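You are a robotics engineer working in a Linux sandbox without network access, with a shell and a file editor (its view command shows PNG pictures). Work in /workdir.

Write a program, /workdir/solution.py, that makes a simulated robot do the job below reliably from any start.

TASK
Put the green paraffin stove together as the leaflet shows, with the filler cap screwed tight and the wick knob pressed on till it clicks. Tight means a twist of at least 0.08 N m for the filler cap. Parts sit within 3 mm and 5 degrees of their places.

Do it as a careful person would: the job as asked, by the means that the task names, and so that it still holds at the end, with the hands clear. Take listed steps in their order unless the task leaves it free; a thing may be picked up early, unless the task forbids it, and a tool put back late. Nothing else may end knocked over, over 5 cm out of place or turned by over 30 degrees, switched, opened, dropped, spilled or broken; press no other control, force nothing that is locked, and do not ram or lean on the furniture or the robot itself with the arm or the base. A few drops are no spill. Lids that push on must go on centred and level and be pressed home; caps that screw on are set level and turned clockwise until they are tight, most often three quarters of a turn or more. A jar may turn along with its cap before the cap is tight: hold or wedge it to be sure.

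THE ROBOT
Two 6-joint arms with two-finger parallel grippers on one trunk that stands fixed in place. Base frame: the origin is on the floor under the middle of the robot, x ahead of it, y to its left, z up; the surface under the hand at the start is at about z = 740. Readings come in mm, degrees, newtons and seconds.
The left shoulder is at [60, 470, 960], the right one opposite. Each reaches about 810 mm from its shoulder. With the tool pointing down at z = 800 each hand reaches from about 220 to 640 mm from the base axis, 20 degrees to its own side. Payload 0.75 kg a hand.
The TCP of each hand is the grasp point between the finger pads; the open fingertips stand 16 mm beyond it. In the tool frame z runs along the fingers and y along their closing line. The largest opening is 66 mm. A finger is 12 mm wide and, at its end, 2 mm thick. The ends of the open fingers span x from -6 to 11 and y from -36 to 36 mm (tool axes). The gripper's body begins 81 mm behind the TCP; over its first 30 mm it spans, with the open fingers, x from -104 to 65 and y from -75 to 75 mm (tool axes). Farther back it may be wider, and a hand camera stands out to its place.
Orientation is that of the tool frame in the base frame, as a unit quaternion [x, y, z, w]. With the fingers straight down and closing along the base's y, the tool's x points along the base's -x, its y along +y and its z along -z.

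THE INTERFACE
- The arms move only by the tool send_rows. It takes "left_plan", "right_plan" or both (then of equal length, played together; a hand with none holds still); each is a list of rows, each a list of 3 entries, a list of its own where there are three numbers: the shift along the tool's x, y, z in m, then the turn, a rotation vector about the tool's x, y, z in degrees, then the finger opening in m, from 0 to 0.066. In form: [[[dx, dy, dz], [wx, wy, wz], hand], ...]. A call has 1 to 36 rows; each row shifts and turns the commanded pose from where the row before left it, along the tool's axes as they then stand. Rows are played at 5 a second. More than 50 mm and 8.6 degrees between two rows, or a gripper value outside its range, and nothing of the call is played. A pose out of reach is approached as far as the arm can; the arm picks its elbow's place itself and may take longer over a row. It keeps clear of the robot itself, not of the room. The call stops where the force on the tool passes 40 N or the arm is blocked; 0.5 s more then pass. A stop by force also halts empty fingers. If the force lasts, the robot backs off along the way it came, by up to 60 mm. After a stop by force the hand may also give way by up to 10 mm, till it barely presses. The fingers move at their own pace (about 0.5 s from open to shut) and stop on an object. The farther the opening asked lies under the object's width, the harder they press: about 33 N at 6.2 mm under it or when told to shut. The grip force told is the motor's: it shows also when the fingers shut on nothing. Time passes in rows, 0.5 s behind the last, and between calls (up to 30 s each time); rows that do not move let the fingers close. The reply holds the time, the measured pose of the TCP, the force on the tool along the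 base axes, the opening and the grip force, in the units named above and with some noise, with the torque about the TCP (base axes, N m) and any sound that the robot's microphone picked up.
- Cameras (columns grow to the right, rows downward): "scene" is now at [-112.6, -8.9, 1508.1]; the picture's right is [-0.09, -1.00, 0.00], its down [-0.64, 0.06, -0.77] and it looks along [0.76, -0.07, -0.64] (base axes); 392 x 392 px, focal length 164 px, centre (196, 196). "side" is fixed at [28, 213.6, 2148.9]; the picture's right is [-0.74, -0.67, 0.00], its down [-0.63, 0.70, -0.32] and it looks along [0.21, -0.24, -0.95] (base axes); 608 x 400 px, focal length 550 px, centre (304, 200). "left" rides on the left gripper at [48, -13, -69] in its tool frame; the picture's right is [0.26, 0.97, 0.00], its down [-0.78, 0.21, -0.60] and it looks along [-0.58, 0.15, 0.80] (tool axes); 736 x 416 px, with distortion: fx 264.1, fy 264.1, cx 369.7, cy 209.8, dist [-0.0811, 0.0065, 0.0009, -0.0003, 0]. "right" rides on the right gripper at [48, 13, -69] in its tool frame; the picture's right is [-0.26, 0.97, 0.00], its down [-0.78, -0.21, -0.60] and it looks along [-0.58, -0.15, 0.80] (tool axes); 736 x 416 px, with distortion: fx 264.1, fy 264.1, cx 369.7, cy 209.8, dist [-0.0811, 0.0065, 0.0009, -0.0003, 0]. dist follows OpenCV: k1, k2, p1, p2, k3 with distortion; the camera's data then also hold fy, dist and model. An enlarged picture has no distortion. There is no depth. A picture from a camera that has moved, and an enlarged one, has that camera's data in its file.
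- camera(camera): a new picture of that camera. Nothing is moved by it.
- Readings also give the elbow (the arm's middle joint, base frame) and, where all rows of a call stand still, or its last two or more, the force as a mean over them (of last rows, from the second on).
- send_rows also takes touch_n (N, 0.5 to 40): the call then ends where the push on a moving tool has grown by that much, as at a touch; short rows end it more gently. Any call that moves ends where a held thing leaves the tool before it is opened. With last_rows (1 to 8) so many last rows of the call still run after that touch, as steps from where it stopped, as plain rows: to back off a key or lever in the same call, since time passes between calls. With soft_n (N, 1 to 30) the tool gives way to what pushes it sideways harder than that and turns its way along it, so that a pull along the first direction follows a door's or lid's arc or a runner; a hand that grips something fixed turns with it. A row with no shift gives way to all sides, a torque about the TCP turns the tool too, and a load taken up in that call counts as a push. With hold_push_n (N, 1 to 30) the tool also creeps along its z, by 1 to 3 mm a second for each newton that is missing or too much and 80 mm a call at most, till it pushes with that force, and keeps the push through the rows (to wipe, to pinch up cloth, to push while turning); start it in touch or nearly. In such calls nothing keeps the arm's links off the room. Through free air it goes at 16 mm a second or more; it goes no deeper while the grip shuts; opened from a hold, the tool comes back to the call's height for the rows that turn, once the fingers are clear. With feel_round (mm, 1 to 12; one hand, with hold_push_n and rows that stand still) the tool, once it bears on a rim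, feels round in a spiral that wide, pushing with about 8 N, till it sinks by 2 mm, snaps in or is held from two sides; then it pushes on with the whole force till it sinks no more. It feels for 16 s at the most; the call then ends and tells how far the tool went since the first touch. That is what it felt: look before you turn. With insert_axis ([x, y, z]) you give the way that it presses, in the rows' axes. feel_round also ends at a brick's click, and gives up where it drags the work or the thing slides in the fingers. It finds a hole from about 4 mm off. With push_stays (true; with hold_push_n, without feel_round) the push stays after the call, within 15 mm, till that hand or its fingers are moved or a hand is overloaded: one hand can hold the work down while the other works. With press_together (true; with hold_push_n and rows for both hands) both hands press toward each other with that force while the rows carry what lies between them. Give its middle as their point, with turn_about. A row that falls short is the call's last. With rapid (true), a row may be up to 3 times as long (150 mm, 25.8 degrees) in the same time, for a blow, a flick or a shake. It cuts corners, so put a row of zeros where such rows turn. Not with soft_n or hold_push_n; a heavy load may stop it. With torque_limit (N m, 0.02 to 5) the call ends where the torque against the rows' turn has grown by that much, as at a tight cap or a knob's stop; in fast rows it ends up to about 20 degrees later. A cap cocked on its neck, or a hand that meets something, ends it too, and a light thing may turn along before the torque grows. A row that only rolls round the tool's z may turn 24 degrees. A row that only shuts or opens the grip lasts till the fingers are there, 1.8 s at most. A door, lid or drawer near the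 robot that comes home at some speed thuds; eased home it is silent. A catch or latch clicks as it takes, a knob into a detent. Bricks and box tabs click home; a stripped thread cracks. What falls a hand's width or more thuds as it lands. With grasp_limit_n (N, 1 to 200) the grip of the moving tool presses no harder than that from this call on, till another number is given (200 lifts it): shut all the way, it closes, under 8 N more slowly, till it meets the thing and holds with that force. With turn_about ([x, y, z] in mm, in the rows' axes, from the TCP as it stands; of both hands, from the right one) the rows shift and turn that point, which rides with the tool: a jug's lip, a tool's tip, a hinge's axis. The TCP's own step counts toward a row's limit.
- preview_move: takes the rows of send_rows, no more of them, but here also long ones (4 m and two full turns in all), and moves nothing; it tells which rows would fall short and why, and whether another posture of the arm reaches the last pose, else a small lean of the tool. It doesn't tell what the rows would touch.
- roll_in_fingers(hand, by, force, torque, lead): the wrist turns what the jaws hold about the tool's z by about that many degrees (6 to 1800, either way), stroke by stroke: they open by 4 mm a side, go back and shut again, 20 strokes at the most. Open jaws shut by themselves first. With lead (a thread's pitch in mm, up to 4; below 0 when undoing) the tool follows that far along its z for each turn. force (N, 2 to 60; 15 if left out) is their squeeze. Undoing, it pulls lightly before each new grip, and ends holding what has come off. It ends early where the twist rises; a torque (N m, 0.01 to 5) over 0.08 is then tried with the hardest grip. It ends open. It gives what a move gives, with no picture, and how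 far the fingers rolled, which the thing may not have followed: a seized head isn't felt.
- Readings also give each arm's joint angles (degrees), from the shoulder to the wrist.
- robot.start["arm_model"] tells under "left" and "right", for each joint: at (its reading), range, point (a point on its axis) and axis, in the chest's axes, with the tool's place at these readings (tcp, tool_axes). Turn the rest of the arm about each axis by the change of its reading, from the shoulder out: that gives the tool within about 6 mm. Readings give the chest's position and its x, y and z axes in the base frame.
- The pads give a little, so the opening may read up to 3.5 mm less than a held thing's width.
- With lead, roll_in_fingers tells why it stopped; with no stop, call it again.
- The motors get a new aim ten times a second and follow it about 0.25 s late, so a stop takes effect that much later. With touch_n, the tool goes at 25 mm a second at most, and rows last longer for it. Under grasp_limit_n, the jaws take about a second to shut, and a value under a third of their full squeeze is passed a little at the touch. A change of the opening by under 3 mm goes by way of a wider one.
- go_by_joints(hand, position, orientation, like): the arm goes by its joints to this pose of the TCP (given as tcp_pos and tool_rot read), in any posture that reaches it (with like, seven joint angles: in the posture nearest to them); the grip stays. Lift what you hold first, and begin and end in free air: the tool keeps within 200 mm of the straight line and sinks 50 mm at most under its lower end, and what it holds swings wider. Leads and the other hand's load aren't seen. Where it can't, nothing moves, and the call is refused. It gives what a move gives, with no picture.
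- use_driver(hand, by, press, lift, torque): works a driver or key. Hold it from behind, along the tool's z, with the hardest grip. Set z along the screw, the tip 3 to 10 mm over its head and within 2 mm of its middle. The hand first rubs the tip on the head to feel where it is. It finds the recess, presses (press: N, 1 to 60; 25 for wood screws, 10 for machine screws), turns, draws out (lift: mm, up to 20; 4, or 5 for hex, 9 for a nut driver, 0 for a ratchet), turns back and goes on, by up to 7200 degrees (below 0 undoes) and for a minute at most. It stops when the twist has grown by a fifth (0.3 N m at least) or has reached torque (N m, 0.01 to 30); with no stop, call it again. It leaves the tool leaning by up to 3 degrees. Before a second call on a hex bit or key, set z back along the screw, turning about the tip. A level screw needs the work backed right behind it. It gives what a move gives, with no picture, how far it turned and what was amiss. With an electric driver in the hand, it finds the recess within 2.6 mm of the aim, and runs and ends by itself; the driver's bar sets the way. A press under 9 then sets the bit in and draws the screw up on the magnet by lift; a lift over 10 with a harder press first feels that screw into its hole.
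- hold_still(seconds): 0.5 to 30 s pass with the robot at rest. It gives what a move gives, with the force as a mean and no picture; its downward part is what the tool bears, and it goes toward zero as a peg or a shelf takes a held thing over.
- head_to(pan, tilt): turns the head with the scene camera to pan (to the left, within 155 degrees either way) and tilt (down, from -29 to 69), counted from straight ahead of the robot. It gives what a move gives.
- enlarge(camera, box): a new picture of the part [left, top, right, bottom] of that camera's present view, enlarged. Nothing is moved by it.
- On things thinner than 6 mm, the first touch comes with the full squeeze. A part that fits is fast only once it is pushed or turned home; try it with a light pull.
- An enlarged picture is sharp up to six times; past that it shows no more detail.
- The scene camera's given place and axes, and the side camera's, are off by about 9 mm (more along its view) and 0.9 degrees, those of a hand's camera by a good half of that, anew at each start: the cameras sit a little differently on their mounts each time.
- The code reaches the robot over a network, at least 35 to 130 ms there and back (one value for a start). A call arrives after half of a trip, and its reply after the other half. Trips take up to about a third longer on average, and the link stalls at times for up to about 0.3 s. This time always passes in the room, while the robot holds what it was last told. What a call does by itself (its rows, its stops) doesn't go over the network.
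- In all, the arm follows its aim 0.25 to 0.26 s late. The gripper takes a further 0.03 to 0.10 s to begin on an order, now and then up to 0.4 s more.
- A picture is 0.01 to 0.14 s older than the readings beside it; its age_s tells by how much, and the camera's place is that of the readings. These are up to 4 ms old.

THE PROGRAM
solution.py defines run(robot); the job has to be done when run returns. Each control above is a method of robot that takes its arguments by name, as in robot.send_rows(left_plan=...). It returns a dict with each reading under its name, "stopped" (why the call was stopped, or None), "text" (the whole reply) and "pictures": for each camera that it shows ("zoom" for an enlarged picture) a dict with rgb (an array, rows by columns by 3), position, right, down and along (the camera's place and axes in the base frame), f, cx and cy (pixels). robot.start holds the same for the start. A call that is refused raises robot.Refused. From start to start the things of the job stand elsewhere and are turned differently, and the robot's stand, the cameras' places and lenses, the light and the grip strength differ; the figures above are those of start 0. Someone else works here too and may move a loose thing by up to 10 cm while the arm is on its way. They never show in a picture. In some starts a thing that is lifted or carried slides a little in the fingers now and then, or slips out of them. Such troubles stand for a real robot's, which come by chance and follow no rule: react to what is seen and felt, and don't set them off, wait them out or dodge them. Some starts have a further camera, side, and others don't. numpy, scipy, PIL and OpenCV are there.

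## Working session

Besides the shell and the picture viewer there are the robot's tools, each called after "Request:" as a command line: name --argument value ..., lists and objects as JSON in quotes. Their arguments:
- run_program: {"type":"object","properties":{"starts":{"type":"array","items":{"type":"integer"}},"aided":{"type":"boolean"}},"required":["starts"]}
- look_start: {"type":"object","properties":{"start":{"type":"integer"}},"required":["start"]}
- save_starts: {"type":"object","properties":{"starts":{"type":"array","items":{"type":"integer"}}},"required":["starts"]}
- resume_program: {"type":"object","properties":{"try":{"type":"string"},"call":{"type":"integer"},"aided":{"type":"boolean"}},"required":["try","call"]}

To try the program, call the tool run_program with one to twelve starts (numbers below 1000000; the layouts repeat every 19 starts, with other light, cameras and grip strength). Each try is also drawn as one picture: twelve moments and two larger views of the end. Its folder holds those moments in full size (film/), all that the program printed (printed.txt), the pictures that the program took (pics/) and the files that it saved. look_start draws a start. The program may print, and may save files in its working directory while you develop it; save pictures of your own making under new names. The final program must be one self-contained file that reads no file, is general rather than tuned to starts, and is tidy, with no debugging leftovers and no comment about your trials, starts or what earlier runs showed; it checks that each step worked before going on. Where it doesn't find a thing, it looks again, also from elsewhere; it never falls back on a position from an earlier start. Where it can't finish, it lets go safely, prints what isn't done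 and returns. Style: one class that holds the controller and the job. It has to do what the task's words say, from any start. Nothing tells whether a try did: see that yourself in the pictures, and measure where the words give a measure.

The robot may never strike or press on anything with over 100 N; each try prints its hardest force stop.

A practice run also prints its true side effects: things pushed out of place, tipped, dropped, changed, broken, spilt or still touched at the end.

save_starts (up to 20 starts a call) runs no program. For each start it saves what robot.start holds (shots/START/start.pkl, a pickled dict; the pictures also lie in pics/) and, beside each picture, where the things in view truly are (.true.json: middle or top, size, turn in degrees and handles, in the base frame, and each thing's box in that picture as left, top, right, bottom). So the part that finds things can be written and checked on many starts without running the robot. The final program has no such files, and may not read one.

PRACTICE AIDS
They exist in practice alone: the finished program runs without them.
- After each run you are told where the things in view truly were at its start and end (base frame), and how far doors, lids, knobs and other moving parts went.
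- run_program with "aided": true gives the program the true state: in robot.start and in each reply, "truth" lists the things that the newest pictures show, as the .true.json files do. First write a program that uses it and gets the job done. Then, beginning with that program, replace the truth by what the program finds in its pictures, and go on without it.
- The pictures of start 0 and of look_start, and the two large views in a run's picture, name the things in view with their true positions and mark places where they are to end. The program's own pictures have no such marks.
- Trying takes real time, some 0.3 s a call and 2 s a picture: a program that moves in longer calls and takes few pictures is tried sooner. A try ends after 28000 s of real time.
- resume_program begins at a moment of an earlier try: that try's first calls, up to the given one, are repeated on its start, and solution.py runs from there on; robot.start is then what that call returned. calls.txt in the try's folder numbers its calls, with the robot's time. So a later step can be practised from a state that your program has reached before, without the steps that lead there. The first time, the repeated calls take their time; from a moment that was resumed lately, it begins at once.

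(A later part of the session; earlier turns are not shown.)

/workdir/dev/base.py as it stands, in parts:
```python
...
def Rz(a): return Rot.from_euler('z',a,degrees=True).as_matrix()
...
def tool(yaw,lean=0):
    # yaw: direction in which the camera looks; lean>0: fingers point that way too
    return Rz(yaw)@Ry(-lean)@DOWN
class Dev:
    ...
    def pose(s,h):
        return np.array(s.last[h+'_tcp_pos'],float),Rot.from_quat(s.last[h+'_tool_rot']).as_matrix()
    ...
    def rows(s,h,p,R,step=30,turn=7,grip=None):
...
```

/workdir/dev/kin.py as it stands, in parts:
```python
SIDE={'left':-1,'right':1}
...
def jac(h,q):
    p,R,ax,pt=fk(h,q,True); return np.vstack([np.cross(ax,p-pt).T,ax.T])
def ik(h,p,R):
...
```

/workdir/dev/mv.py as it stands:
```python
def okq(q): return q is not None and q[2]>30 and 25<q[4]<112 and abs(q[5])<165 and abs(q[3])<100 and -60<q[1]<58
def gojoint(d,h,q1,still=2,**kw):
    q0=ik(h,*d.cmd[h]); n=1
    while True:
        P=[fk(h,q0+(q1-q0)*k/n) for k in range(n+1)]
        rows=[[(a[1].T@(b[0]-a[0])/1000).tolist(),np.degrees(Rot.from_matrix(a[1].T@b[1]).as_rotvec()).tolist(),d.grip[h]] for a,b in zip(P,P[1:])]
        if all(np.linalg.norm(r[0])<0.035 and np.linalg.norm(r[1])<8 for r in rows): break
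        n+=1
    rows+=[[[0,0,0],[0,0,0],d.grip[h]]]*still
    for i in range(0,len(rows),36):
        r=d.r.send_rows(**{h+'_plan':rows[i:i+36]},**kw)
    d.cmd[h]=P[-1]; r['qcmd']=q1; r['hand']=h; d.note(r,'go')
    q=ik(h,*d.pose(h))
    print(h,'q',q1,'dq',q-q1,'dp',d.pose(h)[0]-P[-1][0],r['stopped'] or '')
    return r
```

Request:
run_program --starts '[0,1,12]' --aided true

```text
start 0: the program ran to its end; ended at 241 s after 129 calls; force stops 0; side effects: none; picture: runs/005_start0/film.png
truly, at the start (base frame, mm): narrow burner sleeve middle [353.0, 226.0, 791.0], turned -135.0 degrees; wide burner sleeve middle [344.0, 310.0, 789.0], turned -172.0 degrees; flame spreader middle [573.0, -147.0, 764.0], turned -104.0 degrees; heat shield middle [557.0, -292.0, 791.0], turned 112.0 degrees; stove post middle [330.0, -345.0, 808.0], turned -90.0 degrees; stove post middle [385.0, -345.0, 808.0], turned -90.0 degrees; stove post middle [440.0, -345.0, 808.0], turned -90.0 degrees; pot support middle [527.0, 206.0, 763.0], turned 7.0 degrees; filler cap middle [282.0, -330.0, 759.0], turned -73.0 degrees; wick knob middle [392.0, -376.0, 761.0], turned 85.0 degrees; stove tank middle [425.0, -30.0, 796.0], turned -90.0 degrees; stove work board middle [445.0, -30.0, 756.0], turned -90.0 degrees
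truly, at the end (base frame, mm): narrow burner sleeve middle [353.0, 226.0, 791.0], turned -135.0 degrees; wide burner sleeve middle [344.0, 310.0, 789.0], turned -172.0 degrees; flame spreader middle [573.0, -147.0, 764.0], turned -104.0 degrees; heat shield middle [557.0, -292.0, 791.0], turned 112.0 degrees; stove post middle [330.0, -345.0, 808.0], turned -90.0 degrees; stove post middle [385.0, -345.0, 808.0], turned -90.0 degrees; stove post middle [440.0, -345.0, 808.0], turned -90.0 degrees; pot support middle [527.0, 206.0, 763.0], turned 7.0 degrees; filler cap middle [282.0, -330.0, 759.0], turned -73.0 degrees; wick knob middle [392.0, -376.0, 761.0], turned 85.0 degrees
14 -0.34  0.19 -0.11 -0.25 -0.26] dp [ 1.33 -1.27  2.05] 
right q [ 30.55  32.67  69.72  40.59  69.98 112.33] dq [ 0.07  1.16  0.56 -0.36 -0.1   0.01] dp [ -1.82  -1.45 -14.87] 
right q [ 30.1   34.77  68.    40.84  69.41 112.96] dq [-0.05 -0.71  1.47  0.02 -0.28 -0.86] dp [-3.55 -2.87 -1.57] 
right q [  46.27   11.94   92.94    2.67   43.36 -163.26] dq [-0.02  1.55 -0.18 -0.39  0.27  0.46] dp [  1.29  -0.28 -13.27] 
right q [ 55.55  27.71  76.91  -6.27  56.58 115.63] dq [-0.11  0.04 -0.44 -0.26  0.56 -0.21] dp [ 1.68 -1.01  1.77] 
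right q [ 57.55  39.33  44.04 -11.95  99.33 -20.31] dq [-0.    0.08 -0.05 -0.36 -0.05  0.12] dp [ 1.21 -0.39 -0.24] 
right q [ 60.35  17.73  96.77 -34.1   44.72 -72.84] dq [-0.04  1.91 -0.49 -0.09  0.4   0.3 ] dp [  1.13  -0.29 -13.97] 
right q [55.13 49.4  34.87 -3.19 95.29 72.75] dq [ 0.18  0.88 -1.83 -0.53  1.36 -0.27] dp [0.23 0.23 0.93] 
right q [54.52 49.02 35.06 -4.65 95.43 72.93] dq [ 0.2   1.28 -1.82 -0.2   1.22 -0.11] dp [-0.63  1.32 -3.11] 
right q [54.57 48.97 35.03 -4.03 94.45 73.51] dq [ 0.16  1.46 -1.41 -0.51  1.09 -0.21] dp [ 0.07 -0.21 -7.  ] 
right q [55.33 51.06 33.86 -4.99 96.21 73.68] dq [-0.13  0.43 -1.22 -0.46  0.62 -0.06] dp [ 2.99 -0.62  2.22] 
right q [54.37 47.91 34.8  -4.97 94.93 70.54] dq [ 0.15  2.46 -0.83 -0.59  0.45  0.14] dp [  0.62  -0.13 -19.91] 
right q [ 58.99  39.71  56.7  -21.12  79.09 -93.86] dq [-0.22  2.21 -0.54  0.07  0.47  0.  ] dp [  1.1   -2.04 -18.55] 
right q [ 50.44  37.07  50.08  -0.02  93.1  -11.91] dq [ 0.29  2.62 -0.86 -0.48  0.72 -0.06] dp [ -0.29   1.19 -19.6 ] 
right q [ 59.27  40.1   56.53 -18.47  82.88 -30.73] dq [-0.14 -0.05 -0.84 -0.09  0.74  0.2 ] dp [ 1.8  -0.41  4.98] 
right q [49.27 24.37 68.48  8.62 77.69 41.37] dq [ 0.37  2.27 -1.1  -0.77  0.81  0.18] dp [  0.93   2.29 -14.76] 
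right q [ 44.55  28.09  64.43   1.55  78.62 -82.47] dq [ 0.16  0.13 -0.51 -0.46  0.64  0.44] dp [-0.11 -0.31  1.34] 
right q [ 44.63  26.86  65.72   1.44  79.37 -81.87] dq [-0.02  1.32 -1.69 -0.25  0.96 -0.04] dp [ 3.23  1.8  -2.78] 
right q [ 45.85  29.25  62.92   1.56  76.45 -82.95] dq [-0.24  0.43 -1.19 -0.52  1.48  0.24] dp [ 2.42 -3.19  1.94] 
right q [ 45.23  28.97  65.68   1.14  78.91 -82.4 ] dq [-0.    0.76 -0.76 -0.21  0.1   0.02] dp [ 2.46  1.4  -2.66] 
right q [ 45.78  29.65  64.04   5.3   78.59 -82.87] dq [-0.16  0.12 -0.12 -0.66  0.44  0.26] dp [ 1.94 -3.28 -0.83] 
right q [ 20.56 -19.39 111.82   0.    87.56  20.56] dq [ 0.27  0.78 -0.56  0.08 -0.01  0.27] dp [ 2.6  2.6 -0.6]

start 1: the program ran to its end; ended at 227 s after 128 calls; force stops 0; side effects: none; picture: runs/005_start1/film.png
truly, at the start (base frame, mm): narrow burner sleeve middle [358.0, 168.0, 791.0], turned 59.0 degrees; wide burner sleeve middle [302.0, 309.0, 789.0], turned 42.0 degrees; flame spreader middle [525.0, -327.0, 764.0], turned -117.0 degrees; heat shield middle [492.0, -168.0, 791.0], turned 115.0 degrees; stove post middle [330.0, -295.0, 808.0], turned -90.0 degrees; stove post middle [385.0, -295.0, 808.0], turned -90.0 degrees; stove post middle [440.0, -295.0, 808.0], turned -90.0 degrees; pot support middle [506.0, 348.0, 763.0], turned 126.0 degrees; filler cap middle [378.0, -235.0, 759.0], turned 103.0 degrees; wick knob middle [314.0, -222.0, 761.0], turned -113.0 degrees; stove tank middle [425.0, 20.0, 796.0], turned -90.0 degrees; stove work board middle [445.0, 20.0, 756.0], turned -90.0 degrees
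truly, at the end (base frame, mm): narrow burner sleeve middle [358.0, 168.0, 791.0], turned 59.0 degrees; wide burner sleeve middle [302.0, 309.0, 789.0], turned 42.0 degrees; flame spreader middle [525.0, -327.0, 764.0], turned -117.0 degrees; heat shield middle [492.0, -168.0, 791.0], turned 115.0 degrees; stove post middle [330.0, -295.0, 808.0], turned -90.0 degrees; stove post middle [385.0, -295.0, 808.0], turned -90.0 degrees; stove post middle [440.0, -295.0, 808.0], turned -90.0 degrees; pot support middle [506.0, 348.0, 763.0], turned 126.0 degrees; filler cap middle [378.0, -235.0, 759.0], turned 103.0 degrees; wick knob middle [314.0, -222.0, 761.0], turned -113.0 degrees
 87.46] dq [ 0.22  1.31 -0.27 -0.59  0.1   0.24] dp [ -0.23   0.44 -12.98] 
right q [39.33 49.09 39.61 28.24 87.53 89.01] dq [-0.02 -0.3  -0.38 -0.15 -0.31  0.01] dp [2.18 0.97 4.94] 
right q [39.63 48.2  40.44 28.36 84.   85.42] dq [-0.17  0.48 -0.68 -0.4   0.49  0.41] dp [ 2.18 -1.89 -1.98] 
right q [  36.8    26.75   80.35   27.65   54.05 -130.8 ] dq [ 0.29  1.86 -0.44 -0.53  0.12  0.52] dp [ -0.77   1.36 -15.7 ] 
right q [ 37.49  50.54  36.06  23.72  93.92 -64.42] dq [-0.06  0.23 -0.52 -0.3   0.38  0.15] dp [ 1.15 -1.15  0.04] 
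right q [ 57.15  50.74  32.52  -9.8   94.03 -41.04] dq [-0.16  0.52 -1.1  -0.11  0.72 -0.01] dp [ 1.82 -0.82  0.65] 
right q [ 64.81  29.6   73.   -19.09  55.41 127.52] dq [-0.02  2.17 -0.44 -0.66  0.38  0.14] dp [  2.01  -0.91 -18.65] 
right q [44.28 34.85 60.97 23.21 73.31 48.42] dq [ 0.09 -0.45  0.59 -0.37 -0.29  0.26] dp [-0.73 -1.18  0.63] 
right q [43.8  34.5  61.63 23.35 73.71 49.02] dq [ 0.19  0.07 -0.33 -0.51 -0.14  0.12] dp [0.84 1.14 0.65] 
right q [44.31 35.96 60.24 21.77 71.53 46.8 ] dq [-0.21 -0.07 -0.1  -0.16  0.73  0.28] dp [ 0.22 -2.94  0.62] 
right q [43.73 35.88 61.14 22.61 72.24 47.89] dq [ 0.31  0.04 -0.54 -0.88  0.17  0.22] dp [0.41 0.96 1.58] 
right q [43.88 34.29 59.53 22.73 74.32 46.25] dq [ 0.14  1.57  1.1  -0.5  -0.68  0.32] dp [ -1.02  -1.62 -22.03] 
right q [  50.7    18.97   82.6    -0.7    46.59 -157.08] dq [ 0.17  1.83 -0.4  -0.92  0.46  0.94] dp [  1.29   0.42 -15.67] 
right q [ 58.64  36.83  61.27  -6.97  63.41 118.24] dq [-0.04 -0.01  0.16 -0.58  0.27  0.12] dp [ 1.18 -2.51 -0.93] 
right q [ 63.4   25.52  84.32 -32.76  50.16 -73.12] dq [-0.14  2.2  -0.81 -0.07  0.73  0.22] dp [  2.23  -0.89 -16.27] 
right q [52.89 34.01 52.48  7.86 83.47 45.93] dq [ 0.21 -0.23  0.52 -0.5  -0.28 -0.09] dp [-0.77 -0.51 -0.86] 
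right q [ 48.41  37.72  47.97   0.93  85.37 -78.43] dq [ 0.44  0.21 -0.34 -0.54  0.29  0.4 ] dp [-1.71  1.69 -0.26] 
right q [ 48.49  36.48  49.27   0.82  86.12 -77.83] dq [ 0.29  1.3  -0.47 -0.43 -0.18  0.1 ] dp [ 0.76  2.86 -9.88] 
right q [ 49.71  38.87  46.46   0.93  83.19 -78.91] dq [-0.18  0.39 -0.5  -0.38  0.82  0.12] dp [ 1.67 -2.89 -1.54] 
right q [ 49.09  38.6   49.23   0.52  85.65 -78.36] dq [ 0.37  0.53 -0.75 -0.51 -0.23  0.23] dp [ 0.79  3.71 -0.8 ] 
right q [ 49.64  39.27  47.58   4.68  85.33 -78.82] dq [-0.02  0.17 -0.29 -0.71  0.31  0.4 ] dp [ 2.   -1.81 -0.31] 
right q [ 20.56 -19.39 111.82   0.    87.56  20.56] dq [ 0.3   0.47 -0.19  0.32 -0.4   0.05] dp [ 1.8  3.3 -1.1]

start 12: the program ran to its end; ended at 231 s after 128 calls; force stops 0; side effects: none; picture: runs/005_start12/film.png
truly, at the start (base frame, mm): narrow burner sleeve middle [380.0, 190.0, 791.0], turned 83.0 degrees; wide burner sleeve middle [517.0, 179.0, 789.0], turned -97.0 degrees; flame spreader middle [326.0, 55.0, 764.0], turned 91.0 degrees; heat shield middle [547.0, -159.0, 791.0], turned -172.0 degrees; stove post middle [380.0, -295.0, 808.0], turned -90.0 degrees; stove post middle [435.0, -295.0, 808.0], turned -90.0 degrees; stove post middle [490.0, -295.0, 808.0], turned -90.0 degrees; pot support middle [589.0, 328.0, 763.0], turned 91.0 degrees; filler cap middle [448.0, -154.0, 759.0], turned 106.0 degrees; wick knob middle [435.0, -258.0, 761.0], turned -79.0 degrees; stove tank middle [475.0, 20.0, 796.0], turned -90.0 degrees; stove work board middle [495.0, 20.0, 756.0], turned -90.0 degrees
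truly, at the end (base frame, mm): narrow burner sleeve middle [380.0, 190.0, 791.0], turned 83.0 degrees; wide burner sleeve middle [517.0, 179.0, 789.0], turned -97.0 degrees; flame spreader middle [326.0, 55.0, 764.0], turned 91.0 degrees; heat shield middle [547.0, -159.0, 791.0], turned -172.0 degrees; stove post middle [380.0, -295.0, 808.0], turned -90.0 degrees; stove post middle [435.0, -295.0, 808.0], turned -90.0 degrees; stove post middle [490.0, -295.0, 808.0], turned -90.0 degrees; pot support middle [589.0, 328.0, 763.0], turned 91.0 degrees; filler cap middle [448.0, -154.0, 759.0], turned 106.0 degrees; wick knob middle [435.0, -258.0, 761.0], turned -79.0 degrees
7 -7.85] 
right q [ 56.07  41.91  42.74  -4.44  77.66 117.17] dq [ 0.09  1.61 -0.67 -0.02  0.25  0.05] dp [  0.17   1.77 -13.05] 
right q [ 57.02  42.55  40.92  -4.76  75.19 117.37] dq [-0.03  0.88  0.37 -0.26  0.57 -0.04] dp [ -0.34  -2.82 -12.46] 
right q [ 57.19  38.26  42.21  -3.6   79.74 104.19] dq [ 0.01  1.99  0.08 -0.66 -0.09  0.53] dp [  2.84   0.33 -20.98] 
right q [  36.58   40.38   42.53   13.03   80.56 -126.  ] dq [ 0.07  0.42 -0.5  -0.2   0.58  0.  ] dp [-0.35 -0.14 -1.95] 
right q [ 35.94  25.78  71.85  33.47  56.96 112.47] dq [-0.01  1.86 -0.19 -0.21  0.3  -0.48] dp [  1.01   0.39 -17.98] 
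right q [ 36.05  41.16  49.16  19.3   81.78 -62.13] dq [-0.12  0.02 -0.35 -0.1   0.4   0.23] dp [ 0.76 -1.22  1.49] 
right q [ 62.3   24.76  71.54 -32.29  65.19 -86.19] dq [ 0.07  2.02 -0.45 -0.19  0.47  0.39] dp [  1.01   1.44 -16.48] 
right q [ 61.53  23.75  72.42 -32.02  66.29 -85.23] dq [ 0.34  1.91 -0.16 -0.57 -0.12  0.19] dp [ -0.03   3.72 -15.84] 
right q [ 62.05  23.93  70.53 -30.09  66.15 -85.61] dq [-0.03  1.68  0.53 -0.48  0.22  0.27] dp [  1.16  -1.66 -18.67] 
right q [ 61.94  24.55  71.18 -32.63  62.78 -86.26] dq [ 0.16  1.01 -0.09 -0.21  0.72  0.39] dp [-0.72 -0.44 -9.52] 
right q [ 61.9   25.04  71.74 -31.45  65.17 -85.4 ] dq [ 0.1   0.51  0.24 -0.47 -0.3   0.2 ] dp [ 0.43  0.66 -5.36] 
right q [ 54.54  23.41  88.77 -25.27  37.86 -70.11] dq [ 0.09  1.77 -0.51 -0.2   0.65 -0.41] dp [  0.12  -0.36 -14.58] 
right q [ 65.55  46.22  44.15 -34.35  85.41 -50.65] dq [-0.09 -0.28  0.5  -0.24 -0.28 -0.24] dp [ 1.17 -1.26  0.58] 
right q [48.2  11.68 98.13 17.98 37.39 43.72] dq [ 0.3   1.58 -0.3  -0.47  0.12 -0.17] dp [ -0.61   2.02 -12.54] 
right q [ 40.63  33.21  53.22  21.89  70.3  117.09] dq [-0.   -0.23  0.11 -0.19  0.23 -0.41] dp [-0.66 -1.21  1.07] 
right q [ 48.02  32.05  65.1   -0.18  66.35 -42.02] dq [-0.14  0.84 -0.62 -0.21  0.52  0.25] dp [ 1.92 -0.94 -4.94] 
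right q [ 48.66  31.26  64.6    1.4   66.53 -42.31] dq [-0.2   1.48  0.13 -0.15  0.16  0.11] dp [  1.13  -2.48 -15.59] 
right q [ 46.88  31.43  64.85   1.19  65.74 -40.23] dq [-0.01  1.39 -0.31  0.02  0.36 -0.37] dp [ -0.02  -0.07 -12.18] 
right q [ 47.09  31.69  65.95  -0.42  65.52 -42.15] dq [-0.2   1.06 -0.3   0.1   0.09 -0.05] dp [ 1.71 -0.63 -8.66] 
right q [ 48.46  30.34  64.85  -0.29  65.95 -41.29] dq [-0.06  2.08  0.22 -0.45  0.02  0.22] dp [  0.98  -2.02 -21.95] 
right q [ 20.56 -19.39 111.82   0.    87.56  20.56] dq [-0.13  1.03 -0.6   0.19 -0.25 -0.6 ] dp [ 4.4  1.7 -1.5]
```

```bash
cd /workdir; ls runs; head -50 runs/005*/printed.txt | cut -c1-260
```

```text
002_start3
003_start3
004_start3
005_start0
005_start1
005_start12
==> runs/005_start0/printed.txt <==
every row is in reach
left hand would fall short: row 1 (row 1: the arm is stretched; short by 453.0 mm and 0.0 degrees; no clear posture reaches the last pose from here)
left q [ 20.56 -19.39 111.82  -0.    87.56  20.56] dq [-0.87  0.51  0.16  0.69 -0.43 -0.79] dp [ 2.1  0.8 -3.1] 
right q [ 20.56 -19.39 111.82   0.    87.56  20.56] dq [-0.46  1.14 -0.85  0.05  0.18 -0.35] dp [ 4.7 -0.3 -0.7] 
left q [ 50.83  30.58  65.97   6.06  71.29 -11.8 ] dq [-0.14 -0.56 -0.41  0.1   0.97  0.26] dp [-0.39  1.85  7.03] 
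left q [  41.18   46.95   42.45   20.29   78.26 -154.63] dq [ 0.01 -0.68  0.36  0.28  0.02 -0.01] dp [-1.45 -0.11  5.28] 
left q [ 60.54  35.33  65.24 -18.78  65.58 -55.89] dq [-0.2   1.34  0.04 -0.   -0.02 -0.25] dp [  1.12   1.98 -13.47] 
left q [51.02 24.59 67.29 13.96 65.27 92.18] dq [ 0.1   1.23 -0.3  -0.1   0.27 -0.32] dp [  0.17  -1.42 -10.44] 
left q [ 57.7   29.06  73.81  -2.58  51.5  109.73] dq [-0.23 -0.98  0.05  0.33  0.01 -0.4 ] dp [1.07 0.86 9.49] 
left q [ 56.76  28.96  73.91  -2.54  51.   110.32] dq [ 0.15 -0.87 -0.03  0.22  0.51 -0.11] dp [-2.4   0.    8.17] 
left q [ 58.59  29.38  72.99  -1.85  51.   110.6 ] dq [-0.27 -1.19  0.84 -0.3   0.31  0.05] dp [0.77 5.6  6.  ] 
left q [ 56.63  29.97  73.79  -3.83  51.19 109.78] dq [ 0.04 -0.47 -0.51  0.14  0.61 -0.09] dp [-0.29 -0.75  7.22] 
left q [ 57.97  28.08  72.71  -2.38  51.04 109.96] dq [-0.13  1.38 -0.24 -0.22  0.5  -0.11] dp [  1.31   1.59 -13.19] 
left q [ 71.4   24.34  76.01 -27.53  55.83 144.67] dq [-0.18  1.59 -0.78  0.06  0.21 -0.23] dp [  2.58  -2.06 -10.69] 
left q [ 62.1   43.58  43.   -10.55  88.29  24.59] dq [ 0.11 -0.51  0.09 -0.03  0.08  0.36] dp [-1.12 -0.05  4.52] 
left q [57.3  21.38 87.9   0.34 39.78 88.24] dq [0.06 1.08 0.02 0.18 0.16 0.12] dp [ -1.3    0.23 -10.77] 
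left q [  36.56   26.85   74.2    27.38   57.01 -164.26] dq [ 0.06 -0.49  0.27  0.39 -0.01 -0.29] dp [-1.9 -0.6  3.5] 
left q [ 67.72  27.61  76.33 -22.05  54.11 112.19] dq [-0.08 -0.45 -0.26 -0.3   0.01  0.35] dp [ 1.87 -0.44  6.44] 
left q [ 66.59  26.52  77.78 -22.1   54.06 112.7 ] dq [ 0.3   0.61 -0.47 -0.44  0.09  0.31] dp [-0.73 -2.62 -2.55] 
left q [ 67.3   27.38  76.75 -21.76  52.95 113.02] dq [-0.1  -0.26  0.34 -0.45  0.11  0.26] dp [1.33 2.49 0.66] 
left q [ 67.13  26.56  75.43 -22.44  55.74 111.01] dq [ 0.09  0.68  0.27 -0.09 -0.09  0.41] dp [-0.91  0.37 -8.21] 
left q [ 67.88  25.47  76.33 -21.15  53.88 111.56] dq [-0.13  1.48 -0.26 -0.4   0.37  0.27] dp [  2.43   1.   -12.88] 
left q [61.3  33.56 49.88 -5.79 89.63 23.39] dq [ 0.32 -0.97  0.75 -0.16 -0.32  0.35] dp [-3.    0.5   5.11] 
left q [ 59.12  29.07  62.32 -17.49  72.47 -90.88] dq [ 0.24  1.22 -0.16  0.03  0.35  0.4 ] dp [ -1.78  -1.54 -11.12] 
left q [  40.9    27.06   68.08   17.16   61.03 -160.78] dq [ 0.23  1.04  0.61  0.07 -0.5   0.29] dp [ -1.6   -1.51 -13.67] 
left q [ 63.7   27.43  77.99 -29.26  56.6  -70.36] dq [ 0.13  0.68  0.52 -0.4  -0.28  0.5 ] dp [-0.97  0.9  -9.  ] 
left q [ 69.01  22.97  85.01 -25.65  55.97  44.26] dq [ 0.13  1.35 -0.32 -0.47  0.27  0.29] dp [ 0.4  -0.36 -9.91] 
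left q [ 68.38  22.16  84.64 -25.76  54.57  44.23] dq [ 0.4   1.31  0.12 -0.31  0.58  0.44] dp [ -2.98   1.09 -12.84] 
left q [ 67.34  24.36  84.93 -26.29  55.06  43.88] dq [ 0.12 -0.89 -0.15  0.07  0.27 -0.16] dp [-0.81 -0.66  8.75] 
left q [ 68.78  21.92  84.09 -25.83  55.45  45.2 ] dq [ 0.06  1.29  0.51 -0.37  0.24  0.26] dp [ -0.54   3.08 -14.61] 
left q [ 70.15  22.99  85.48 -26.98  56.61  44.23] dq [-0.12  0.24 -0.03  0.04 -0.16  0.39] dp [ 0.94 -0.08 -1.89] 
left q [ 58.8   24.99  81.83 -12.65  53.61 -15.41] dq [ 0.17 -0.84  0.24 -0.46  0.48  0.68] dp [-1.24  1.78  6.14] 
left q [ 45.93  18.57  87.06  20.47  40.16 152.19] dq [-0.09  1.24 -0.25  0.61  0.61 -0.88] dp [ -0.71  -0.7  -10.86] 
left q [50.53 48.03 34.08  8.38 94.13  8.62] dq [-0.11 -0.38 -0.27  0.19  0.33  0.41] dp [0.11 0.6  5.27] 
left q [49.66 37.81 50.79 11.34 83.61 19.07] dq [-0.08  1.57 -0.36  0.18  0.39 -0.2 ] dp [  0.15   0.01 -13.32] 
left q [ 51.16  43.34  34.87  -2.51  95.18 -69.24] dq [-0.17 -0.85  0.75  0.09 -0.28  0.5 ] dp [0.16 2.   4.27] 
left q [ 52.05  45.47  35.78  -2.79  95.22 -69.72] dq [-0.24 -1.65  1.88  0.19 -1.05  0.37] dp [0.14 2.59 6.24] 
left q [ 50.38  43.16  35.06  -0.67  95.23 -67.88] dq [ 0.25  0.59  0.48 -0.04  0.15 -0.03] dp [-2.67 -0.48 -8.48] 
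left q [ 52.93  43.42  36.48  -1.79  94.76 -68.97] dq [-0.15  0.23  1.85  0.17 -1.01  0.46] dp [ -0.08   1.58 -12.07] 
left q [ 51.19  43.11  34.67  -2.36  95.62 -70.12] dq [ 0.04  0.47 -0.22  0.18  0.42  0.19] dp [-1.13 -0.17 -3.63] 
left q [ 20.56 -19.39 111.82  -0.    87.56  20.56] dq [-0.67  0.47 -0.24  0.69  0.02 -0.93] dp [ 1.7  0.  -0.8] 
right q [  44.51   33.24   57.5     3.64   75.88 -143.22] dq [-0.17 -0.45  0.63 -0.38  0.41  0.34] dp [-0.57 -4.71  0.16] 
right q [36.29 38.41 56.86 30.61 81.08 79.06] dq [ 0.2   0.07 -0.35 -0.45  0.25 -0.01] dp [-0.47  0.48  0.44] 
right q [  31.66   21.53   88.81   30.27   53.57 -138.03] dq [ 0.04  1.67 -0.12 -0.13  0.46  0.11] dp [ -1.77  -0.54 -14.6 ] 
right q [ 33.28  40.79  54.13  23.54  87.98 -71.62] dq [-0.15 -0.35  0.45 -0.08 -0.02 -0.07] dp [-0.15 -2.05  0.84] 
right q [ 64.37  39.88  39.69 -27.78 101.56 -72.84] dq [-0.13  1.55 -1.28 -0.42  0.65 -0.38] dp [ 2.87  0.8  -7.17] 
right q [ 62.56  38.64  39.56 -27.47 102.25 -73.18] dq [ 0.2   2.61 -1.18 -0.36  0.26 -0.29] dp [  1.54   4.89 -17.38] 
right q [ 65.33  39.6   38.99 -26.92 100.65 -75.57] dq [-0.09  1.71 -2.93 -0.55  1.72 -0.66] dp [ 2.55  0.86 -0.35] 
right q [ 63.31  39.98  36.61 -28.13 101.23 -74.27] dq [ 0.18  1.53 -3.03 -0.67  1.65 -1.13] dp [0.73 1.94 1.88] 
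right q [ 62.89  39.42  39.14 -26.52 101.94 -74.42] dq [ 0.3   2.03 -2.35 -0.74  0.9  -0.65] dp [ 1.33  4.35 -5.82] 

==> runs/005_start1/printed.txt <==
every row is in reach
left hand would fall short: row 1 (row 1: the arm is stretched; short by 461.0 mm and 0.0 degrees; no clear posture reaches the last pose from here)
left q [ 20.56 -19.39 111.82  -0.    87.56  20.56] dq [-0.63  0.41 -0.48  0.84  0.38 -0.77] dp [ 1.  -0.5  0.7] 
right q [ 20.56 -19.39 111.82   0.    87.56  20.56] dq [ 0.46  0.76 -0.29 -0.02 -0.21  0.57] dp [ 2.1  2.9 -1.9] 
left q [60.16 37.5  42.44 -4.37 95.25 63.84] dq [ 0.   -0.65  0.45 -0.04 -0.18 -0.24] dp [-0.49  1.04  3.77] 
left q [ 46.93  22.62  78.97   7.14  66.73 -16.52] dq [-0.1   0.99  0.22  0.52 -0.06 -0.27] dp [-1.09  0.05 -9.77] 
left q [  37.09   37.69   59.32   21.76   72.62 -161.38] dq [-0.   -0.9   1.08  0.36 -0.42 -0.13] dp [-2.45  0.69  3.28] 
left q [ 57.57  26.44  80.38 -19.11  58.73 -56.68] dq [-0.22  1.25 -0.23  0.18  0.14 -0.02] dp [  1.12   1.18 -10.47] 
left q [46.93 16.61 79.57 16.17 62.18 86.54] dq [-0.08  1.37  0.36  0.28  0.17 -0.52] dp [ -0.53   0.28 -14.64] 
left q [47.59 16.09 77.92 16.34 62.28 85.31] dq [-0.28  1.04  0.97  0.2  -0.01 -0.13] dp [  0.12   2.72 -15.62] 
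left q [46.24 16.54 78.63 16.07 62.27 86.57] dq [-0.02  0.57  0.09  0.3   0.02 -0.35] dp [-0.28 -0.7  -5.46] 
left q [46.42 17.2  80.46 16.49 61.36 87.27] dq [-0.24 -0.09 -0.11  0.17  0.48 -0.28] dp [0.34 1.69 1.12] 
left q [46.43 17.49 78.5  17.09 62.16 85.29] dq [-0.22 -0.35  0.67  0.31  0.12 -0.2 ] dp [-1.29  2.87 -1.  ] 
left q [ 67.37  18.58  86.56 -28.37  67.32  -4.58] dq [-0.1  -0.82 -0.29  0.13 -0.14  0.  ] dp [ 0.84 -1.13  8.29] 
left q [ 69.25  15.27  89.96 -28.33  50.54 145.22] dq [-0.16  0.98 -0.25 -0.07  0.43 -0.17] dp [ 1.88  0.74 -7.59] 
left q [ 59.45  31.45  64.42 -10.5   78.67  23.68] dq [ 0.14 -0.85  0.6  -0.17 -0.28  0.21] dp [-1.32  0.75  4.62] 
left q [53.49 14.12 99.    3.69 36.06 82.25] dq [ 0.05  0.99 -0.4   0.17  0.66 -0.21] dp [-0.9  -0.37 -7.27] 
left q [ 65.23  18.95  90.21 -22.58  48.38 111.9 ] dq [-0.36 -0.79  0.28  0.5   0.12 -0.49] dp [1.07 2.86 4.74] 
left q [ 64.11  17.85  91.67 -22.63  48.33 112.41] dq [-0.01  0.28 -0.03  0.36 -0.02 -0.27] dp [-0.7  -0.39 -2.65] 
left q [ 64.81  18.72  90.63 -22.29  47.22 112.73] dq [-0.36 -0.56  0.58  0.33  0.41 -0.41] dp [0.68 5.23 0.56] 
left q [ 64.64  17.89  89.31 -22.97  50.01 110.73] dq [-0.19  0.2   0.73  0.37 -0.18 -0.07] dp [-0.72  3.11 -6.61] 
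left q [ 65.39  16.81  90.21 -21.68  48.15 111.27] dq [-0.23  1.04 -0.11  0.05  0.38  0.  ] dp [ 1.7   1.69 -9.24] 
left q [58.38 22.6  67.92 -5.48 82.3  21.17] dq [ 0.09 -0.87  0.55 -0.13 -0.25  0.36] dp [-1.3   1.4   4.51] 
left q [52.29 41.24 42.91  0.61 96.29  9.69] dq [-0.19 -0.71  0.45  0.16 -0.25 -0.08] dp [0.58 1.33 4.32] 
left q [ 48.6   43.14  43.3   -0.19  92.83 -56.07] dq [ 0.02 -0.92  0.01  0.18 -0.08  0.15] dp [-0.51 -0.75  8.77] 
left q [ 55.89  19.81  77.09 -17.18  66.25 -92.41] dq [-0.12  1.2  -0.19  0.04  0.24  0.4 ] dp [ 1.22  0.06 -9.82] 
left q [ 51.22  44.2   43.74  -2.04  92.4  -29.39] dq [-0.05 -0.69  0.44  0.2   0.02 -0.11] dp [-1.02  0.95  4.25] 
left q [ 49.96  44.72  42.6   -2.79  92.76 -28.98] dq [ 0.01 -0.91  0.79  0.41 -0.22 -0.2 ] dp [-2.2   0.24  4.56] 
left q [ 50.82  42.18  44.16  -1.78  90.98 -28.62] dq [-0.23  1.43 -0.1   0.04  0.15 -0.3 ] dp [  1.41   1.62 -13.36] 
left q [ 50.52  43.07  43.84  -2.22  92.6  -30.99] dq [-0.02  0.75 -0.29  0.54  0.42 -0.15] dp [-1.75 -0.59 -5.79] 
left q [ 53.03  43.6   42.2   -1.42  92.04 -29.06] dq [-0.3   0.13  0.23  0.13  0.66 -0.42] dp [ 0.14  3.92 -2.57] 
left q [ 48.51  52.32  30.31   0.12  98.25 -75.19] dq [-0.03 -0.98  1.02  0.23 -0.37  0.18] dp [-1.14  0.57  4.46] 
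left q [ 60.78  19.19  91.23 -30.21  50.88 -70.27] dq [-0.4   1.09 -0.19  0.39 -0.02 -0.48] dp [ 2.23  1.3  -9.  ] 
left q [ 47.1   42.52  31.16  -2.52 104.64 -74.62] dq [ 0.09 -0.73  0.75  0.14 -0.56  0.17] dp [-1.24 -0.6   3.03] 
left q [ 62.28  37.21  48.06 -10.62  83.39 114.91] dq [-0.25  1.55 -0.39  0.1   0.43 -0.14] dp [  2.07   0.76 -13.46] 
left q [ 66.51  14.7   97.77 -26.41  50.9   44.1 ] dq [-0.31  0.83 -0.29  0.55  0.53 -0.19] dp [ 1.1   1.74 -6.21] 
left q [ 65.88  13.9   97.4  -26.53  49.5   44.06] dq [0.02 0.69 0.22 0.26 0.18 0.  ] dp [-1.35  1.49 -7.59] 
left q [ 64.84  16.1   97.69 -27.05  49.99  43.71] dq [ 0.26 -1.38  0.3  -0.18 -0.34  0.29] dp [-1.67 -1.28 10.16] 
left q [ 66.29  13.66  96.85 -26.6   50.38  45.03] dq [-0.38  0.5   1.16 -0.01 -0.41 -0.37] dp [  0.56   5.64 -10.84] 
left q [ 67.65  14.72  98.24 -27.75  51.54  44.06] dq [-0.2  -0.55  0.15 -0.37 -0.41  0.37] dp [2.23 0.23 4.37] 
left q [ 20.56 -19.39 111.82  -0.    87.56  20.56] dq [-1.02  0.3  -0.    0.87 -0.6  -1.07] dp [ 3.   0.6 -1.3] 
right q [ 45.69  44.11  39.27  14.51  80.46 154.48] dq [-0.18 -0.2   0.42 -0.48  0.55 -0.26] dp [ 0.45 -4.44 -1.36] 
right q [ 54.99  46.26  34.53  -7.86  95.04 -58.47] dq [-0.1   0.3  -0.39 -0.23  0.24  0.25] dp [ 1.54 -0.84 -0.82] 
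right q [39.29 34.18 63.49 33.43 71.74 65.39] dq [ 0.17  2.45 -1.16 -0.86  0.6   0.05] dp [  1.52   0.78 -18.78] 
right q [ 34.33  35.4   54.02  36.78  77.37 111.95] dq [ 0.22  1.47  0.42 -0.44 -0.14  0.01] dp [ -0.45   0.84 -17.92] 
right q [ 36.71  19.38  88.78  35.51  44.29 163.91] dq [-0.18  2.09 -0.98 -0.38  0.69 -0.12] dp [  3.01   0.44 -14.49] 
right q [ 35.52  19.05  87.6   36.56  45.16 163.19] dq [ 0.29  1.94  0.14 -0.9   0.03  0.68] dp [ -1.3    0.25 -20.69] 
right q [ 37.62  19.5   88.64  35.57  44.09 164.53] dq [-0.02  1.44 -0.41 -0.33  0.08  0.24] dp [  1.78   0.49 -11.49] 
right q [ 37.02  19.03  89.79  34.9   44.58 164.34] dq [ 0.26  1.65 -0.29 -0.44 -0.29  0.26] dp [  0.69   1.97 -13.78] 
right q [ 38.19  18.88  90.52  35.68  44.1  163.24] dq [ 0.    1.64 -0.35 -0.73 -0.02  0.41] dp [  1.97  -0.26 -13.93] 

==> runs/005_start12/printed.txt <==
every row is in reach
left hand would fall short: row 1 (row 1: the arm is stretched; short by 411.0 mm and 0.0 degrees; no clear posture reaches the last pose from here)
left q [ 20.56 -19.39 111.82  -0.    87.56  20.56] dq [-0.77  0.26  0.16  0.66  0.07 -0.92] dp [ 0.   1.2 -2. ] 
right q [ 20.56 -19.39 111.82   0.    87.56  20.56] dq [-0.32  0.51 -0.38  0.13  0.55 -0.09] dp [ 0.6 -0.8 -0.3] 
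left q [ 42.74  30.08  66.81   7.78  71.92 -20.25] dq [-0.18 -0.67  0.43  0.4   0.35 -0.06] dp [-1.89  2.15  3.73] 
left q [  34.06   50.61   35.57   21.43   83.81 -160.2 ] dq [ 0.01 -0.26  0.05  0.31  0.21  0.51] dp [-1.35 -0.51  2.68] 
left q [ 52.76  32.19  70.69 -17.06  61.03 -63.22] dq [-0.09  1.33  0.21  0.51 -0.2  -0.21] dp [ -1.38   0.58 -14.47] 
left q [42.53 24.09 68.08 17.29 67.27 83.17] dq [-0.07  1.7   0.13  0.36  0.34 -0.42] dp [ -0.33  -0.42 -17.04] 
left q [49.43 26.93 77.36  2.05 50.05 99.35] dq [-0.04 -0.7  -0.29  0.58  0.31 -0.19] dp [-0.63 -1.14  8.49] 
left q [48.49 26.83 77.46  2.08 49.54 99.95] dq [ 0.29 -0.64 -0.24  0.32  0.4   0.06] dp [-2.88 -2.37  7.37] 
left q [ 50.32  27.25  76.54   2.78  49.55 100.23] dq [ 0.03 -0.64  0.25  0.13  0.37  0.32] dp [-1.85  1.23  4.11] 
left q [48.36 27.84 77.34  0.8  49.73 99.41] dq [ 0.22 -0.38 -0.56  0.63  0.54  0.06] dp [-2.3  -3.27  6.61] 
left q [49.71 25.94 76.25  2.25 49.58 99.59] dq [ 0.05  1.5   0.08  0.44  0.34 -0.  ] dp [ -2.27   0.02 -16.03] 
left q [ 63.23  19.05  84.29 -24.74  49.62 137.32] dq [ 0.12  1.47 -0.66  0.09  0.52  0.06] dp [  0.08  -2.06 -10.29] 
left q [54.81 38.38 52.38 -9.88 82.88 18.15] dq [-0.04 -0.31 -0.18  0.48  0.06 -0.29] dp [-0.82 -1.05  3.72] 
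left q [48.23 19.66 90.61  7.67 39.39 74.76] dq [ 0.19  1.46 -0.29  0.24  0.2  -0.2 ] dp [ -1.6   -1.77 -12.17] 
left q [ 59.57  23.21  83.5  -19.1   48.75 104.03] dq [-0.2  -0.82  0.39  0.77 -0.2  -0.5 ] dp [-0.83  1.16  4.94] 
left q [48.01 32.42 54.99  6.49 81.13 49.83] dq [-0.   -0.6   0.19  0.37  0.16 -0.1 ] dp [-1.98  0.36  4.67] 
left q [48.43 32.7  53.83  7.32 80.54 48.78] dq [-0.05 -0.44 -0.05  0.04  0.3   0.31] dp [-0.58  1.07  4.4 ] 
left q [47.11 32.03 56.62  5.31 81.29 47.7 ] dq [-0.04  0.37 -0.36  0.45  0.06  0.04] dp [-0.04 -1.69 -1.27] 
left q [48.01 33.32 54.76  5.86 81.36 50.53] dq [-0.26 -0.64  0.37  0.49 -0.1  -0.62] dp [-0.15  1.42  4.2 ] 
left q [48.67 34.39 55.2   5.89 81.01 49.76] dq [-0.26 -0.4  -0.31  0.41  0.38  0.08] dp [0.6  0.95 5.6 ] 
left q [ 51.    26.18  67.05 -15.23  68.41 -98.59] dq [-0.27  1.46 -0.2   0.47  0.09 -0.19] dp [  1.52  -0.14 -13.22] 
left q [ 65.85  50.27  32.97 -31.55 101.51 -15.49] dq [ 0.   -0.86  0.64  0.25 -0.39  0.03] dp [-0.64  0.02  4.59] 
left q [ 55.37  24.02  83.58 -27.22  50.89 -77.81] dq [ 0.12  1.28  0.02  0.26 -0.22  0.11] dp [ -1.47  -1.4  -12.3 ] 
left q [ 55.4   27.26  68.09 -13.71  58.9  163.07] dq [-0.03 -0.58  0.2   0.39  0.03 -0.36] dp [-1.36  0.53  4.21] 
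left q [ 60.44  18.63  91.84 -23.73  50.32  36.37] dq [-0.01  1.32 -0.52  0.31  0.19  0.13] dp [ 0.2  -1.46 -8.91] 
left q [ 59.8   17.82  91.47 -23.84  48.92  36.33] dq [ 0.21  1.38 -0.07  0.23  0.6  -0.18] dp [ -2.47   0.56 -12.72] 
left q [ 58.77  20.02  91.75 -24.37  49.42  35.98] dq [-0.03 -0.89 -0.15  0.45 -0.15 -0.14] dp [-0.15 -1.68  8.45] 
left q [ 60.21  17.58  90.92 -23.91  49.8   37.31] dq [-0.3   1.24  0.51  0.29 -0.26 -0.47] dp [  0.39   2.74 -14.22] 
left q [ 61.57  18.64  92.31 -25.06  50.96  36.34] dq [-0.28  0.25 -0.27  0.41 -0.34 -0.12] dp [ 1.9  -1.08 -0.68] 
left q [ 50.14  22.8   85.37  -9.14  50.72 -25.36] dq [ 0.07 -0.9   0.7   0.22 -0.16 -0.21] dp [-2.64  1.08  4.04] 
left q [ 36.79  19.41  85.77  26.79  44.12 140.43] dq [-0.02  1.72 -0.04  0.89  0.26 -1.17] dp [ -1.01  -1.8  -15.76] 
left q [43.28 46.95 36.12  8.78 94.26  1.35] dq [-0.15  0.12 -0.83  0.45  0.35  0.15] dp [ 0.81 -0.8   3.47] 
left q [42.01 37.51 51.33 12.27 84.95 11.51] dq [ 0.03  2.08 -0.84  0.42  0.52 -0.2 ] dp [ -0.25  -2.09 -15.22] 
left q [ 43.68  42.03  37.28  -1.62  93.82 -76.55] dq [-0.22 -0.4   0.02  0.5   0.11  0.14] dp [-0.24  0.8   3.77] 
left q [ 44.57  44.16  38.19  -1.9   93.86 -77.04] dq [-0.38 -0.54  0.01  0.58 -0.13 -0.19] dp [1.36 1.04 5.21] 
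left q [ 42.9   41.85  37.47   0.22  93.87 -75.2 ] dq [-0.24  1.91 -0.36  0.43  0.31 -0.67] dp [  1.26  -0.   -16.86] 
left q [ 45.45  42.11  38.88  -0.91  93.4  -76.29] dq [-0.48  1.82 -1.11  0.81  0.58 -0.13] dp [  2.55   0.09 -11.96] 
left q [ 43.7   41.8   37.08  -1.48  94.25 -77.44] dq [-0.16  1.85 -0.38  0.71  0.02  0.03] dp [  0.81  -2.08 -16.13] 
left q [ 20.56 -19.39 111.82  -0.    87.56  20.56] dq [-0.49  0.37  0.05  1.06 -0.2  -0.77] dp [ 0.5 -1.8 -1.9] 
right q [  33.47   35.18   65.97   26.93   60.82 -130.97] dq [-0.01 -0.42  0.77 -0.4  -0.15  0.3 ] dp [-1.37 -2.54 -1.  ] 
right q [ 59.78  34.69  64.29 -16.17  57.36 120.54] dq [-0.09  0.07  0.16 -0.18  0.49 -0.16] dp [ 0.31 -2.81 -2.25] 
right q [40.68 45.6  41.65 23.1  82.6  48.48] dq [ 0.17 -0.31  0.33 -0.35 -0.21  0.2 ] dp [-0.73  0.12  0.93] 
right q [ 39.2   17.51  89.62  18.79  51.06 -46.09] dq [ 0.31  1.54 -0.23 -0.56  0.05  0.81] dp [ -0.54   1.25 -12.85] 
right q [  38.04   18.89   88.67   17.46   41.01 -127.79] dq [ 0.22  0.25 -0.13 -0.5   0.51  0.52] dp [-1.74  0.35 -2.73] 
right q [  36.61   18.41   89.68   15.29   40.77 -129.91] dq [-0.03  0.72 -0.56 -0.1   0.55  0.26] dp [ 0.85  0.47 -3.98] 
right q [  38.23   18.14   86.58   17.56   42.83 -127.68] dq [-0.15  0.97  0.05 -0.75  0.55 -0.04] dp [  0.54  -3.07 -11.1 ] 
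right q [  39.2    18.81   86.51   17.95   40.59 -129.26] dq [-0.08  0.2   0.21 -0.62  0.22  0.22] dp [ 0.04 -2.45 -4.26] 
right q [  38.83   19.17   88.14   18.33   40.14 -127.15] dq [ 0.07 -0.13 -0.54 -0.39  0.44  0.08] dp [0.58 0.72 3.92] 
```

```bash
cd /workdir; cat dev/base.py dev/kin.py - > tmp/t.py <<'EOF'
for run in('005_start0','005_start1','005_start12'):
  L=pickle.load(open(f'runs/{run}/log.pkl','rb'))
  for h in SIDE:
    D=[];T=[];Q=[]
    for t,r in L:
        if t=='go' and r['hand']==h:
            q=ik(h,np.array(r[h+'_tcp_pos']),Rot.from_quat(r[h+'_tool_rot']).as_matrix()); J=jac(h,q); J[:3]/=1000
            tau=J.T@np.r_[r[h+'_mean force'],r[h+'_ft_torque']]
            D.append(r['qcmd']-q);T.append(tau);Q.append(q)
    D=np.array(D)[1:-1];T=np.array(T)[1:-1];Q=np.array(Q)[1:-1]
    print(run,h)
    for j in range(6):
        A=np.c_[T[:,j],np.ones(len(T))]; c=np.linalg.lstsq(A,D[:,j],rcond=None)[0]
        print('  j',j+1,'deg/Nm %.2f off %.2f res %.2f'%(c[0],c[1],np.std(A@c-D[:,j])),'tau range %.2f %.2f'%(T[:,j].min(),T[:,j].max()),'dq range %.2f %.2f'%(D[:,j].min(),D[:,j].max()))
EOF
python3 tmp/t.py; sed -n '1,12p' runs/005_start0/calls.txt
```

```text
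005_start0 left
  j 1 deg/Nm -0.06 off -0.01 res 0.17 tau range -0.83 1.44 dq range -0.40 0.27
  j 2 deg/Nm -0.03 off -0.22 res 0.97 tau range -2.46 3.27 dq range -1.59 1.65
  j 3 deg/Nm -0.00 off -0.14 res 0.57 tau range -5.30 5.32 dq range -1.88 0.78
  j 4 deg/Nm -0.25 off 0.03 res 0.27 tau range -0.43 0.40 dq range -0.61 0.47
  j 5 deg/Nm -0.04 off -0.13 res 0.40 tau range -4.72 4.57 dq range -0.97 1.05
  j 6 deg/Nm -2.12 off -0.13 res 0.31 tau range -0.11 0.08 dq range -0.68 0.88
005_start0 right
  j 1 deg/Nm -0.02 off -0.04 res 0.17 tau range -1.98 2.21 dq range -0.37 0.24
  j 2 deg/Nm 0.03 off -0.99 res 0.97 tau range -2.34 3.14 dq range -2.62 0.71
  j 3 deg/Nm -0.01 off 0.67 res 0.96 tau range -4.96 5.19 dq range -1.47 3.03
  j 4 deg/Nm 0.07 off 0.36 res 0.21 tau range -0.63 0.41 dq range -0.07 0.77
  j 5 deg/Nm -0.03 off -0.52 res 0.50 tau range -4.10 4.48 dq range -1.72 0.28
  j 6 deg/Nm -4.26 off 0.06 res 0.32 tau range -0.07 0.10 dq range -0.72 1.13
005_start1 left
  j 1 deg/Nm -0.04 off 0.13 res 0.16 tau range -0.94 1.62 dq range -0.26 0.40
  j 2 deg/Nm 0.08 off -0.19 res 0.88 tau range -2.58 3.10 dq range -1.55 1.38
  j 3 deg/Nm -0.09 off -0.22 res 0.30 tau range -4.89 5.72 dq range -1.16 0.40
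  j 4 deg/Nm -0.22 off -0.20 res 0.21 tau range -0.50 0.40 dq range -0.55 0.37
  j 5 deg/Nm 0.05 off -0.05 res 0.30 tau range -4.16 4.39 dq range -0.66 0.56
  j 6 deg/Nm -2.40 off 0.12 res 0.23 tau range -0.09 0.08 dq range -0.40 0.52
005_start1 right
  j 1 deg/Nm -0.02 off -0.07 res 0.18 tau range -2.10 1.93 dq range -0.44 0.21
  j 2 deg/Nm 0.07 off -0.84 res 0.90 tau range -2.88 3.46 dq range -2.45 0.45
  j 3 deg/Nm -0.06 off 0.32 res 0.46 tau range -4.95 5.91 dq range -1.10 1.21
  j 4 deg/Nm 0.02 off 0.49 res 0.22 tau range -0.75 0.51 dq range 0.07 0.92
  j 5 deg/Nm -0.02 off -0.18 res 0.36 tau range -4.10 5.01 dq range -0.82 0.68
  j 6 deg/Nm -2.06 off -0.24 res 0.25 tau range -0.08 0.10 dq range -1.02 0.26
005_start12 left
  j 1 deg/Nm -0.03 off 0.07 res 0.17 tau range -2.47 1.70 dq range -0.29 0.48
  j 2 deg/Nm -0.03 off -0.35 res 1.05 tau range -2.18 3.13 dq range -2.08 0.90
  j 3 deg/Nm -0.06 off 0.15 res 0.35 tau range -5.04 5.03 dq range -0.70 1.11
  j 4 deg/Nm -0.36 off -0.44 res 0.18 tau range -0.32 0.32 dq range -0.89 -0.04
  j 5 deg/Nm 0.01 off -0.16 res 0.27 tau range -4.17 4.48 dq range -0.60 0.39
  j 6 deg/Nm -1.89 off 0.12 res 0.30 tau range -0.11 0.08 dq range -0.51 1.17
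005_start12 right
  j 1 deg/Nm -0.05 off -0.00 res 0.14 tau range -2.29 1.83 dq range -0.34 0.26
  j 2 deg/Nm 0.14 off -1.01 res 0.81 tau range -2.06 3.21 dq range -2.44 0.42
  j 3 deg/Nm -0.06 off 0.13 res 0.34 tau range -5.06 4.95 dq range -0.77 0.96
  j 4 deg/Nm -0.10 off 0.30 res 0.21 tau range -0.43 0.41 dq range -0.10 0.75
  j 5 deg/Nm -0.00 off -0.30 res 0.29 tau range -4.65 4.51 dq range -0.86 0.30
  j 6 deg/Nm -3.35 off -0.05 res 0.24 tau range -0.08 0.09 dq range -0.81 0.48
1 0.1 s preview_move
2 0.1 s preview_move
3 3.5 s send_rows
4 5.0 s send_rows
5 5.0 s camera
6 8.8 s send_rows
7 8.8 s enlarge
8 13.4 s send_rows
9 13.5 s enlarge
10 16.8 s send_rows
11 16.9 s enlarge
12 22.5 s send_rows
```

```bash
cd /workdir; cat dev/base.py dev/kin.py dev/mv.py - > solution.py <<'EOF'
def run(robot):
    d=Dev(robot); h='left'; out=[]
    gojoint(d,'right',ik('right',np.array([300,-380.,1050]),tool(0)))
    for p0,R in[(np.array([400,70,900.]),tool(-50)),(np.array([500,20,900.]),tool(-45,30))]:
        gojoint(d,h,ik(h,p0,R)); rad=Rz(-48)
        for ax,st in[(2,3),(0,1.5),(1,1.5)]:
            for k in list(range(1,9))+list(range(7,-9,-1))+list(range(-7,1)):
                p=p0+rad[:,ax]*st*k; rows=d.rows(h,p,R)
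                r=robot.send_rows(left_plan=rows); d.cmd[h]=(p,R); d.last=r
                out.append((ax,st*k,rad.T@(d.pose(h)[0]-p0),ik(h,*d.pose(h))-ik(h,p,R),rad.T@r['left_force'],r['time_s']))
            for k in range(2):
                r=robot.hold_still(seconds=2); d.last=r
                out.append((9,0,rad.T@(d.pose(h)[0]-p0),ik(h,*d.pose(h))-ik(h,p,R),rad.T@r['left_force'],r['time_s']))
    pickle.dump(out,open('out.pkl','wb'))
EOF
cat > dev/plot.py <<'EOF'
import numpy as np,cv2
COL=[(220,0,0),(0,150,0),(0,0,230),(200,120,0),(160,0,160),(0,160,160),(0,0,0)]
def panel(series,title='',w=480,h=300,x=None):
    im=np.full((h,w,3),255,'u1'); S=[np.asarray(s,float) for s in series]
    lo=min(np.nanmin(s) for s in S);hi=max(np.nanmax(s) for s in S)+1e-9
    for v in np.linspace(lo,hi,5):
        y=int(h-15-(v-lo)/(hi-lo)*(h-35)); cv2.line(im,(40,y),(w,y),(225,225,225)); cv2.putText(im,'%.2f'%v,(0,y+3),0,0.35,(0,0,0))
    for k,s in enumerate(S):
        xx=np.arange(len(s)) if x is None else np.asarray(x,float)
        P=np.c_[45+(xx-xx.min())/(np.ptp(xx)+1e-9)*(w-55),h-15-(s-lo)/(hi-lo)*(h-35)].astype(int)
        if x is None: cv2.polylines(im,[P],False,COL[k%7],1,cv2.LINE_AA)
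        for p in P: cv2.circle(im,tuple(int(v) for v in p),2,COL[k%7],-1)
    if x is not None: title+=' x:%.2f..%.2f'%(min(x),max(x))
    cv2.putText(im,title,(50,12),0,0.45,(0,0,0)); return im
EOF
```

```text
(no output)
```

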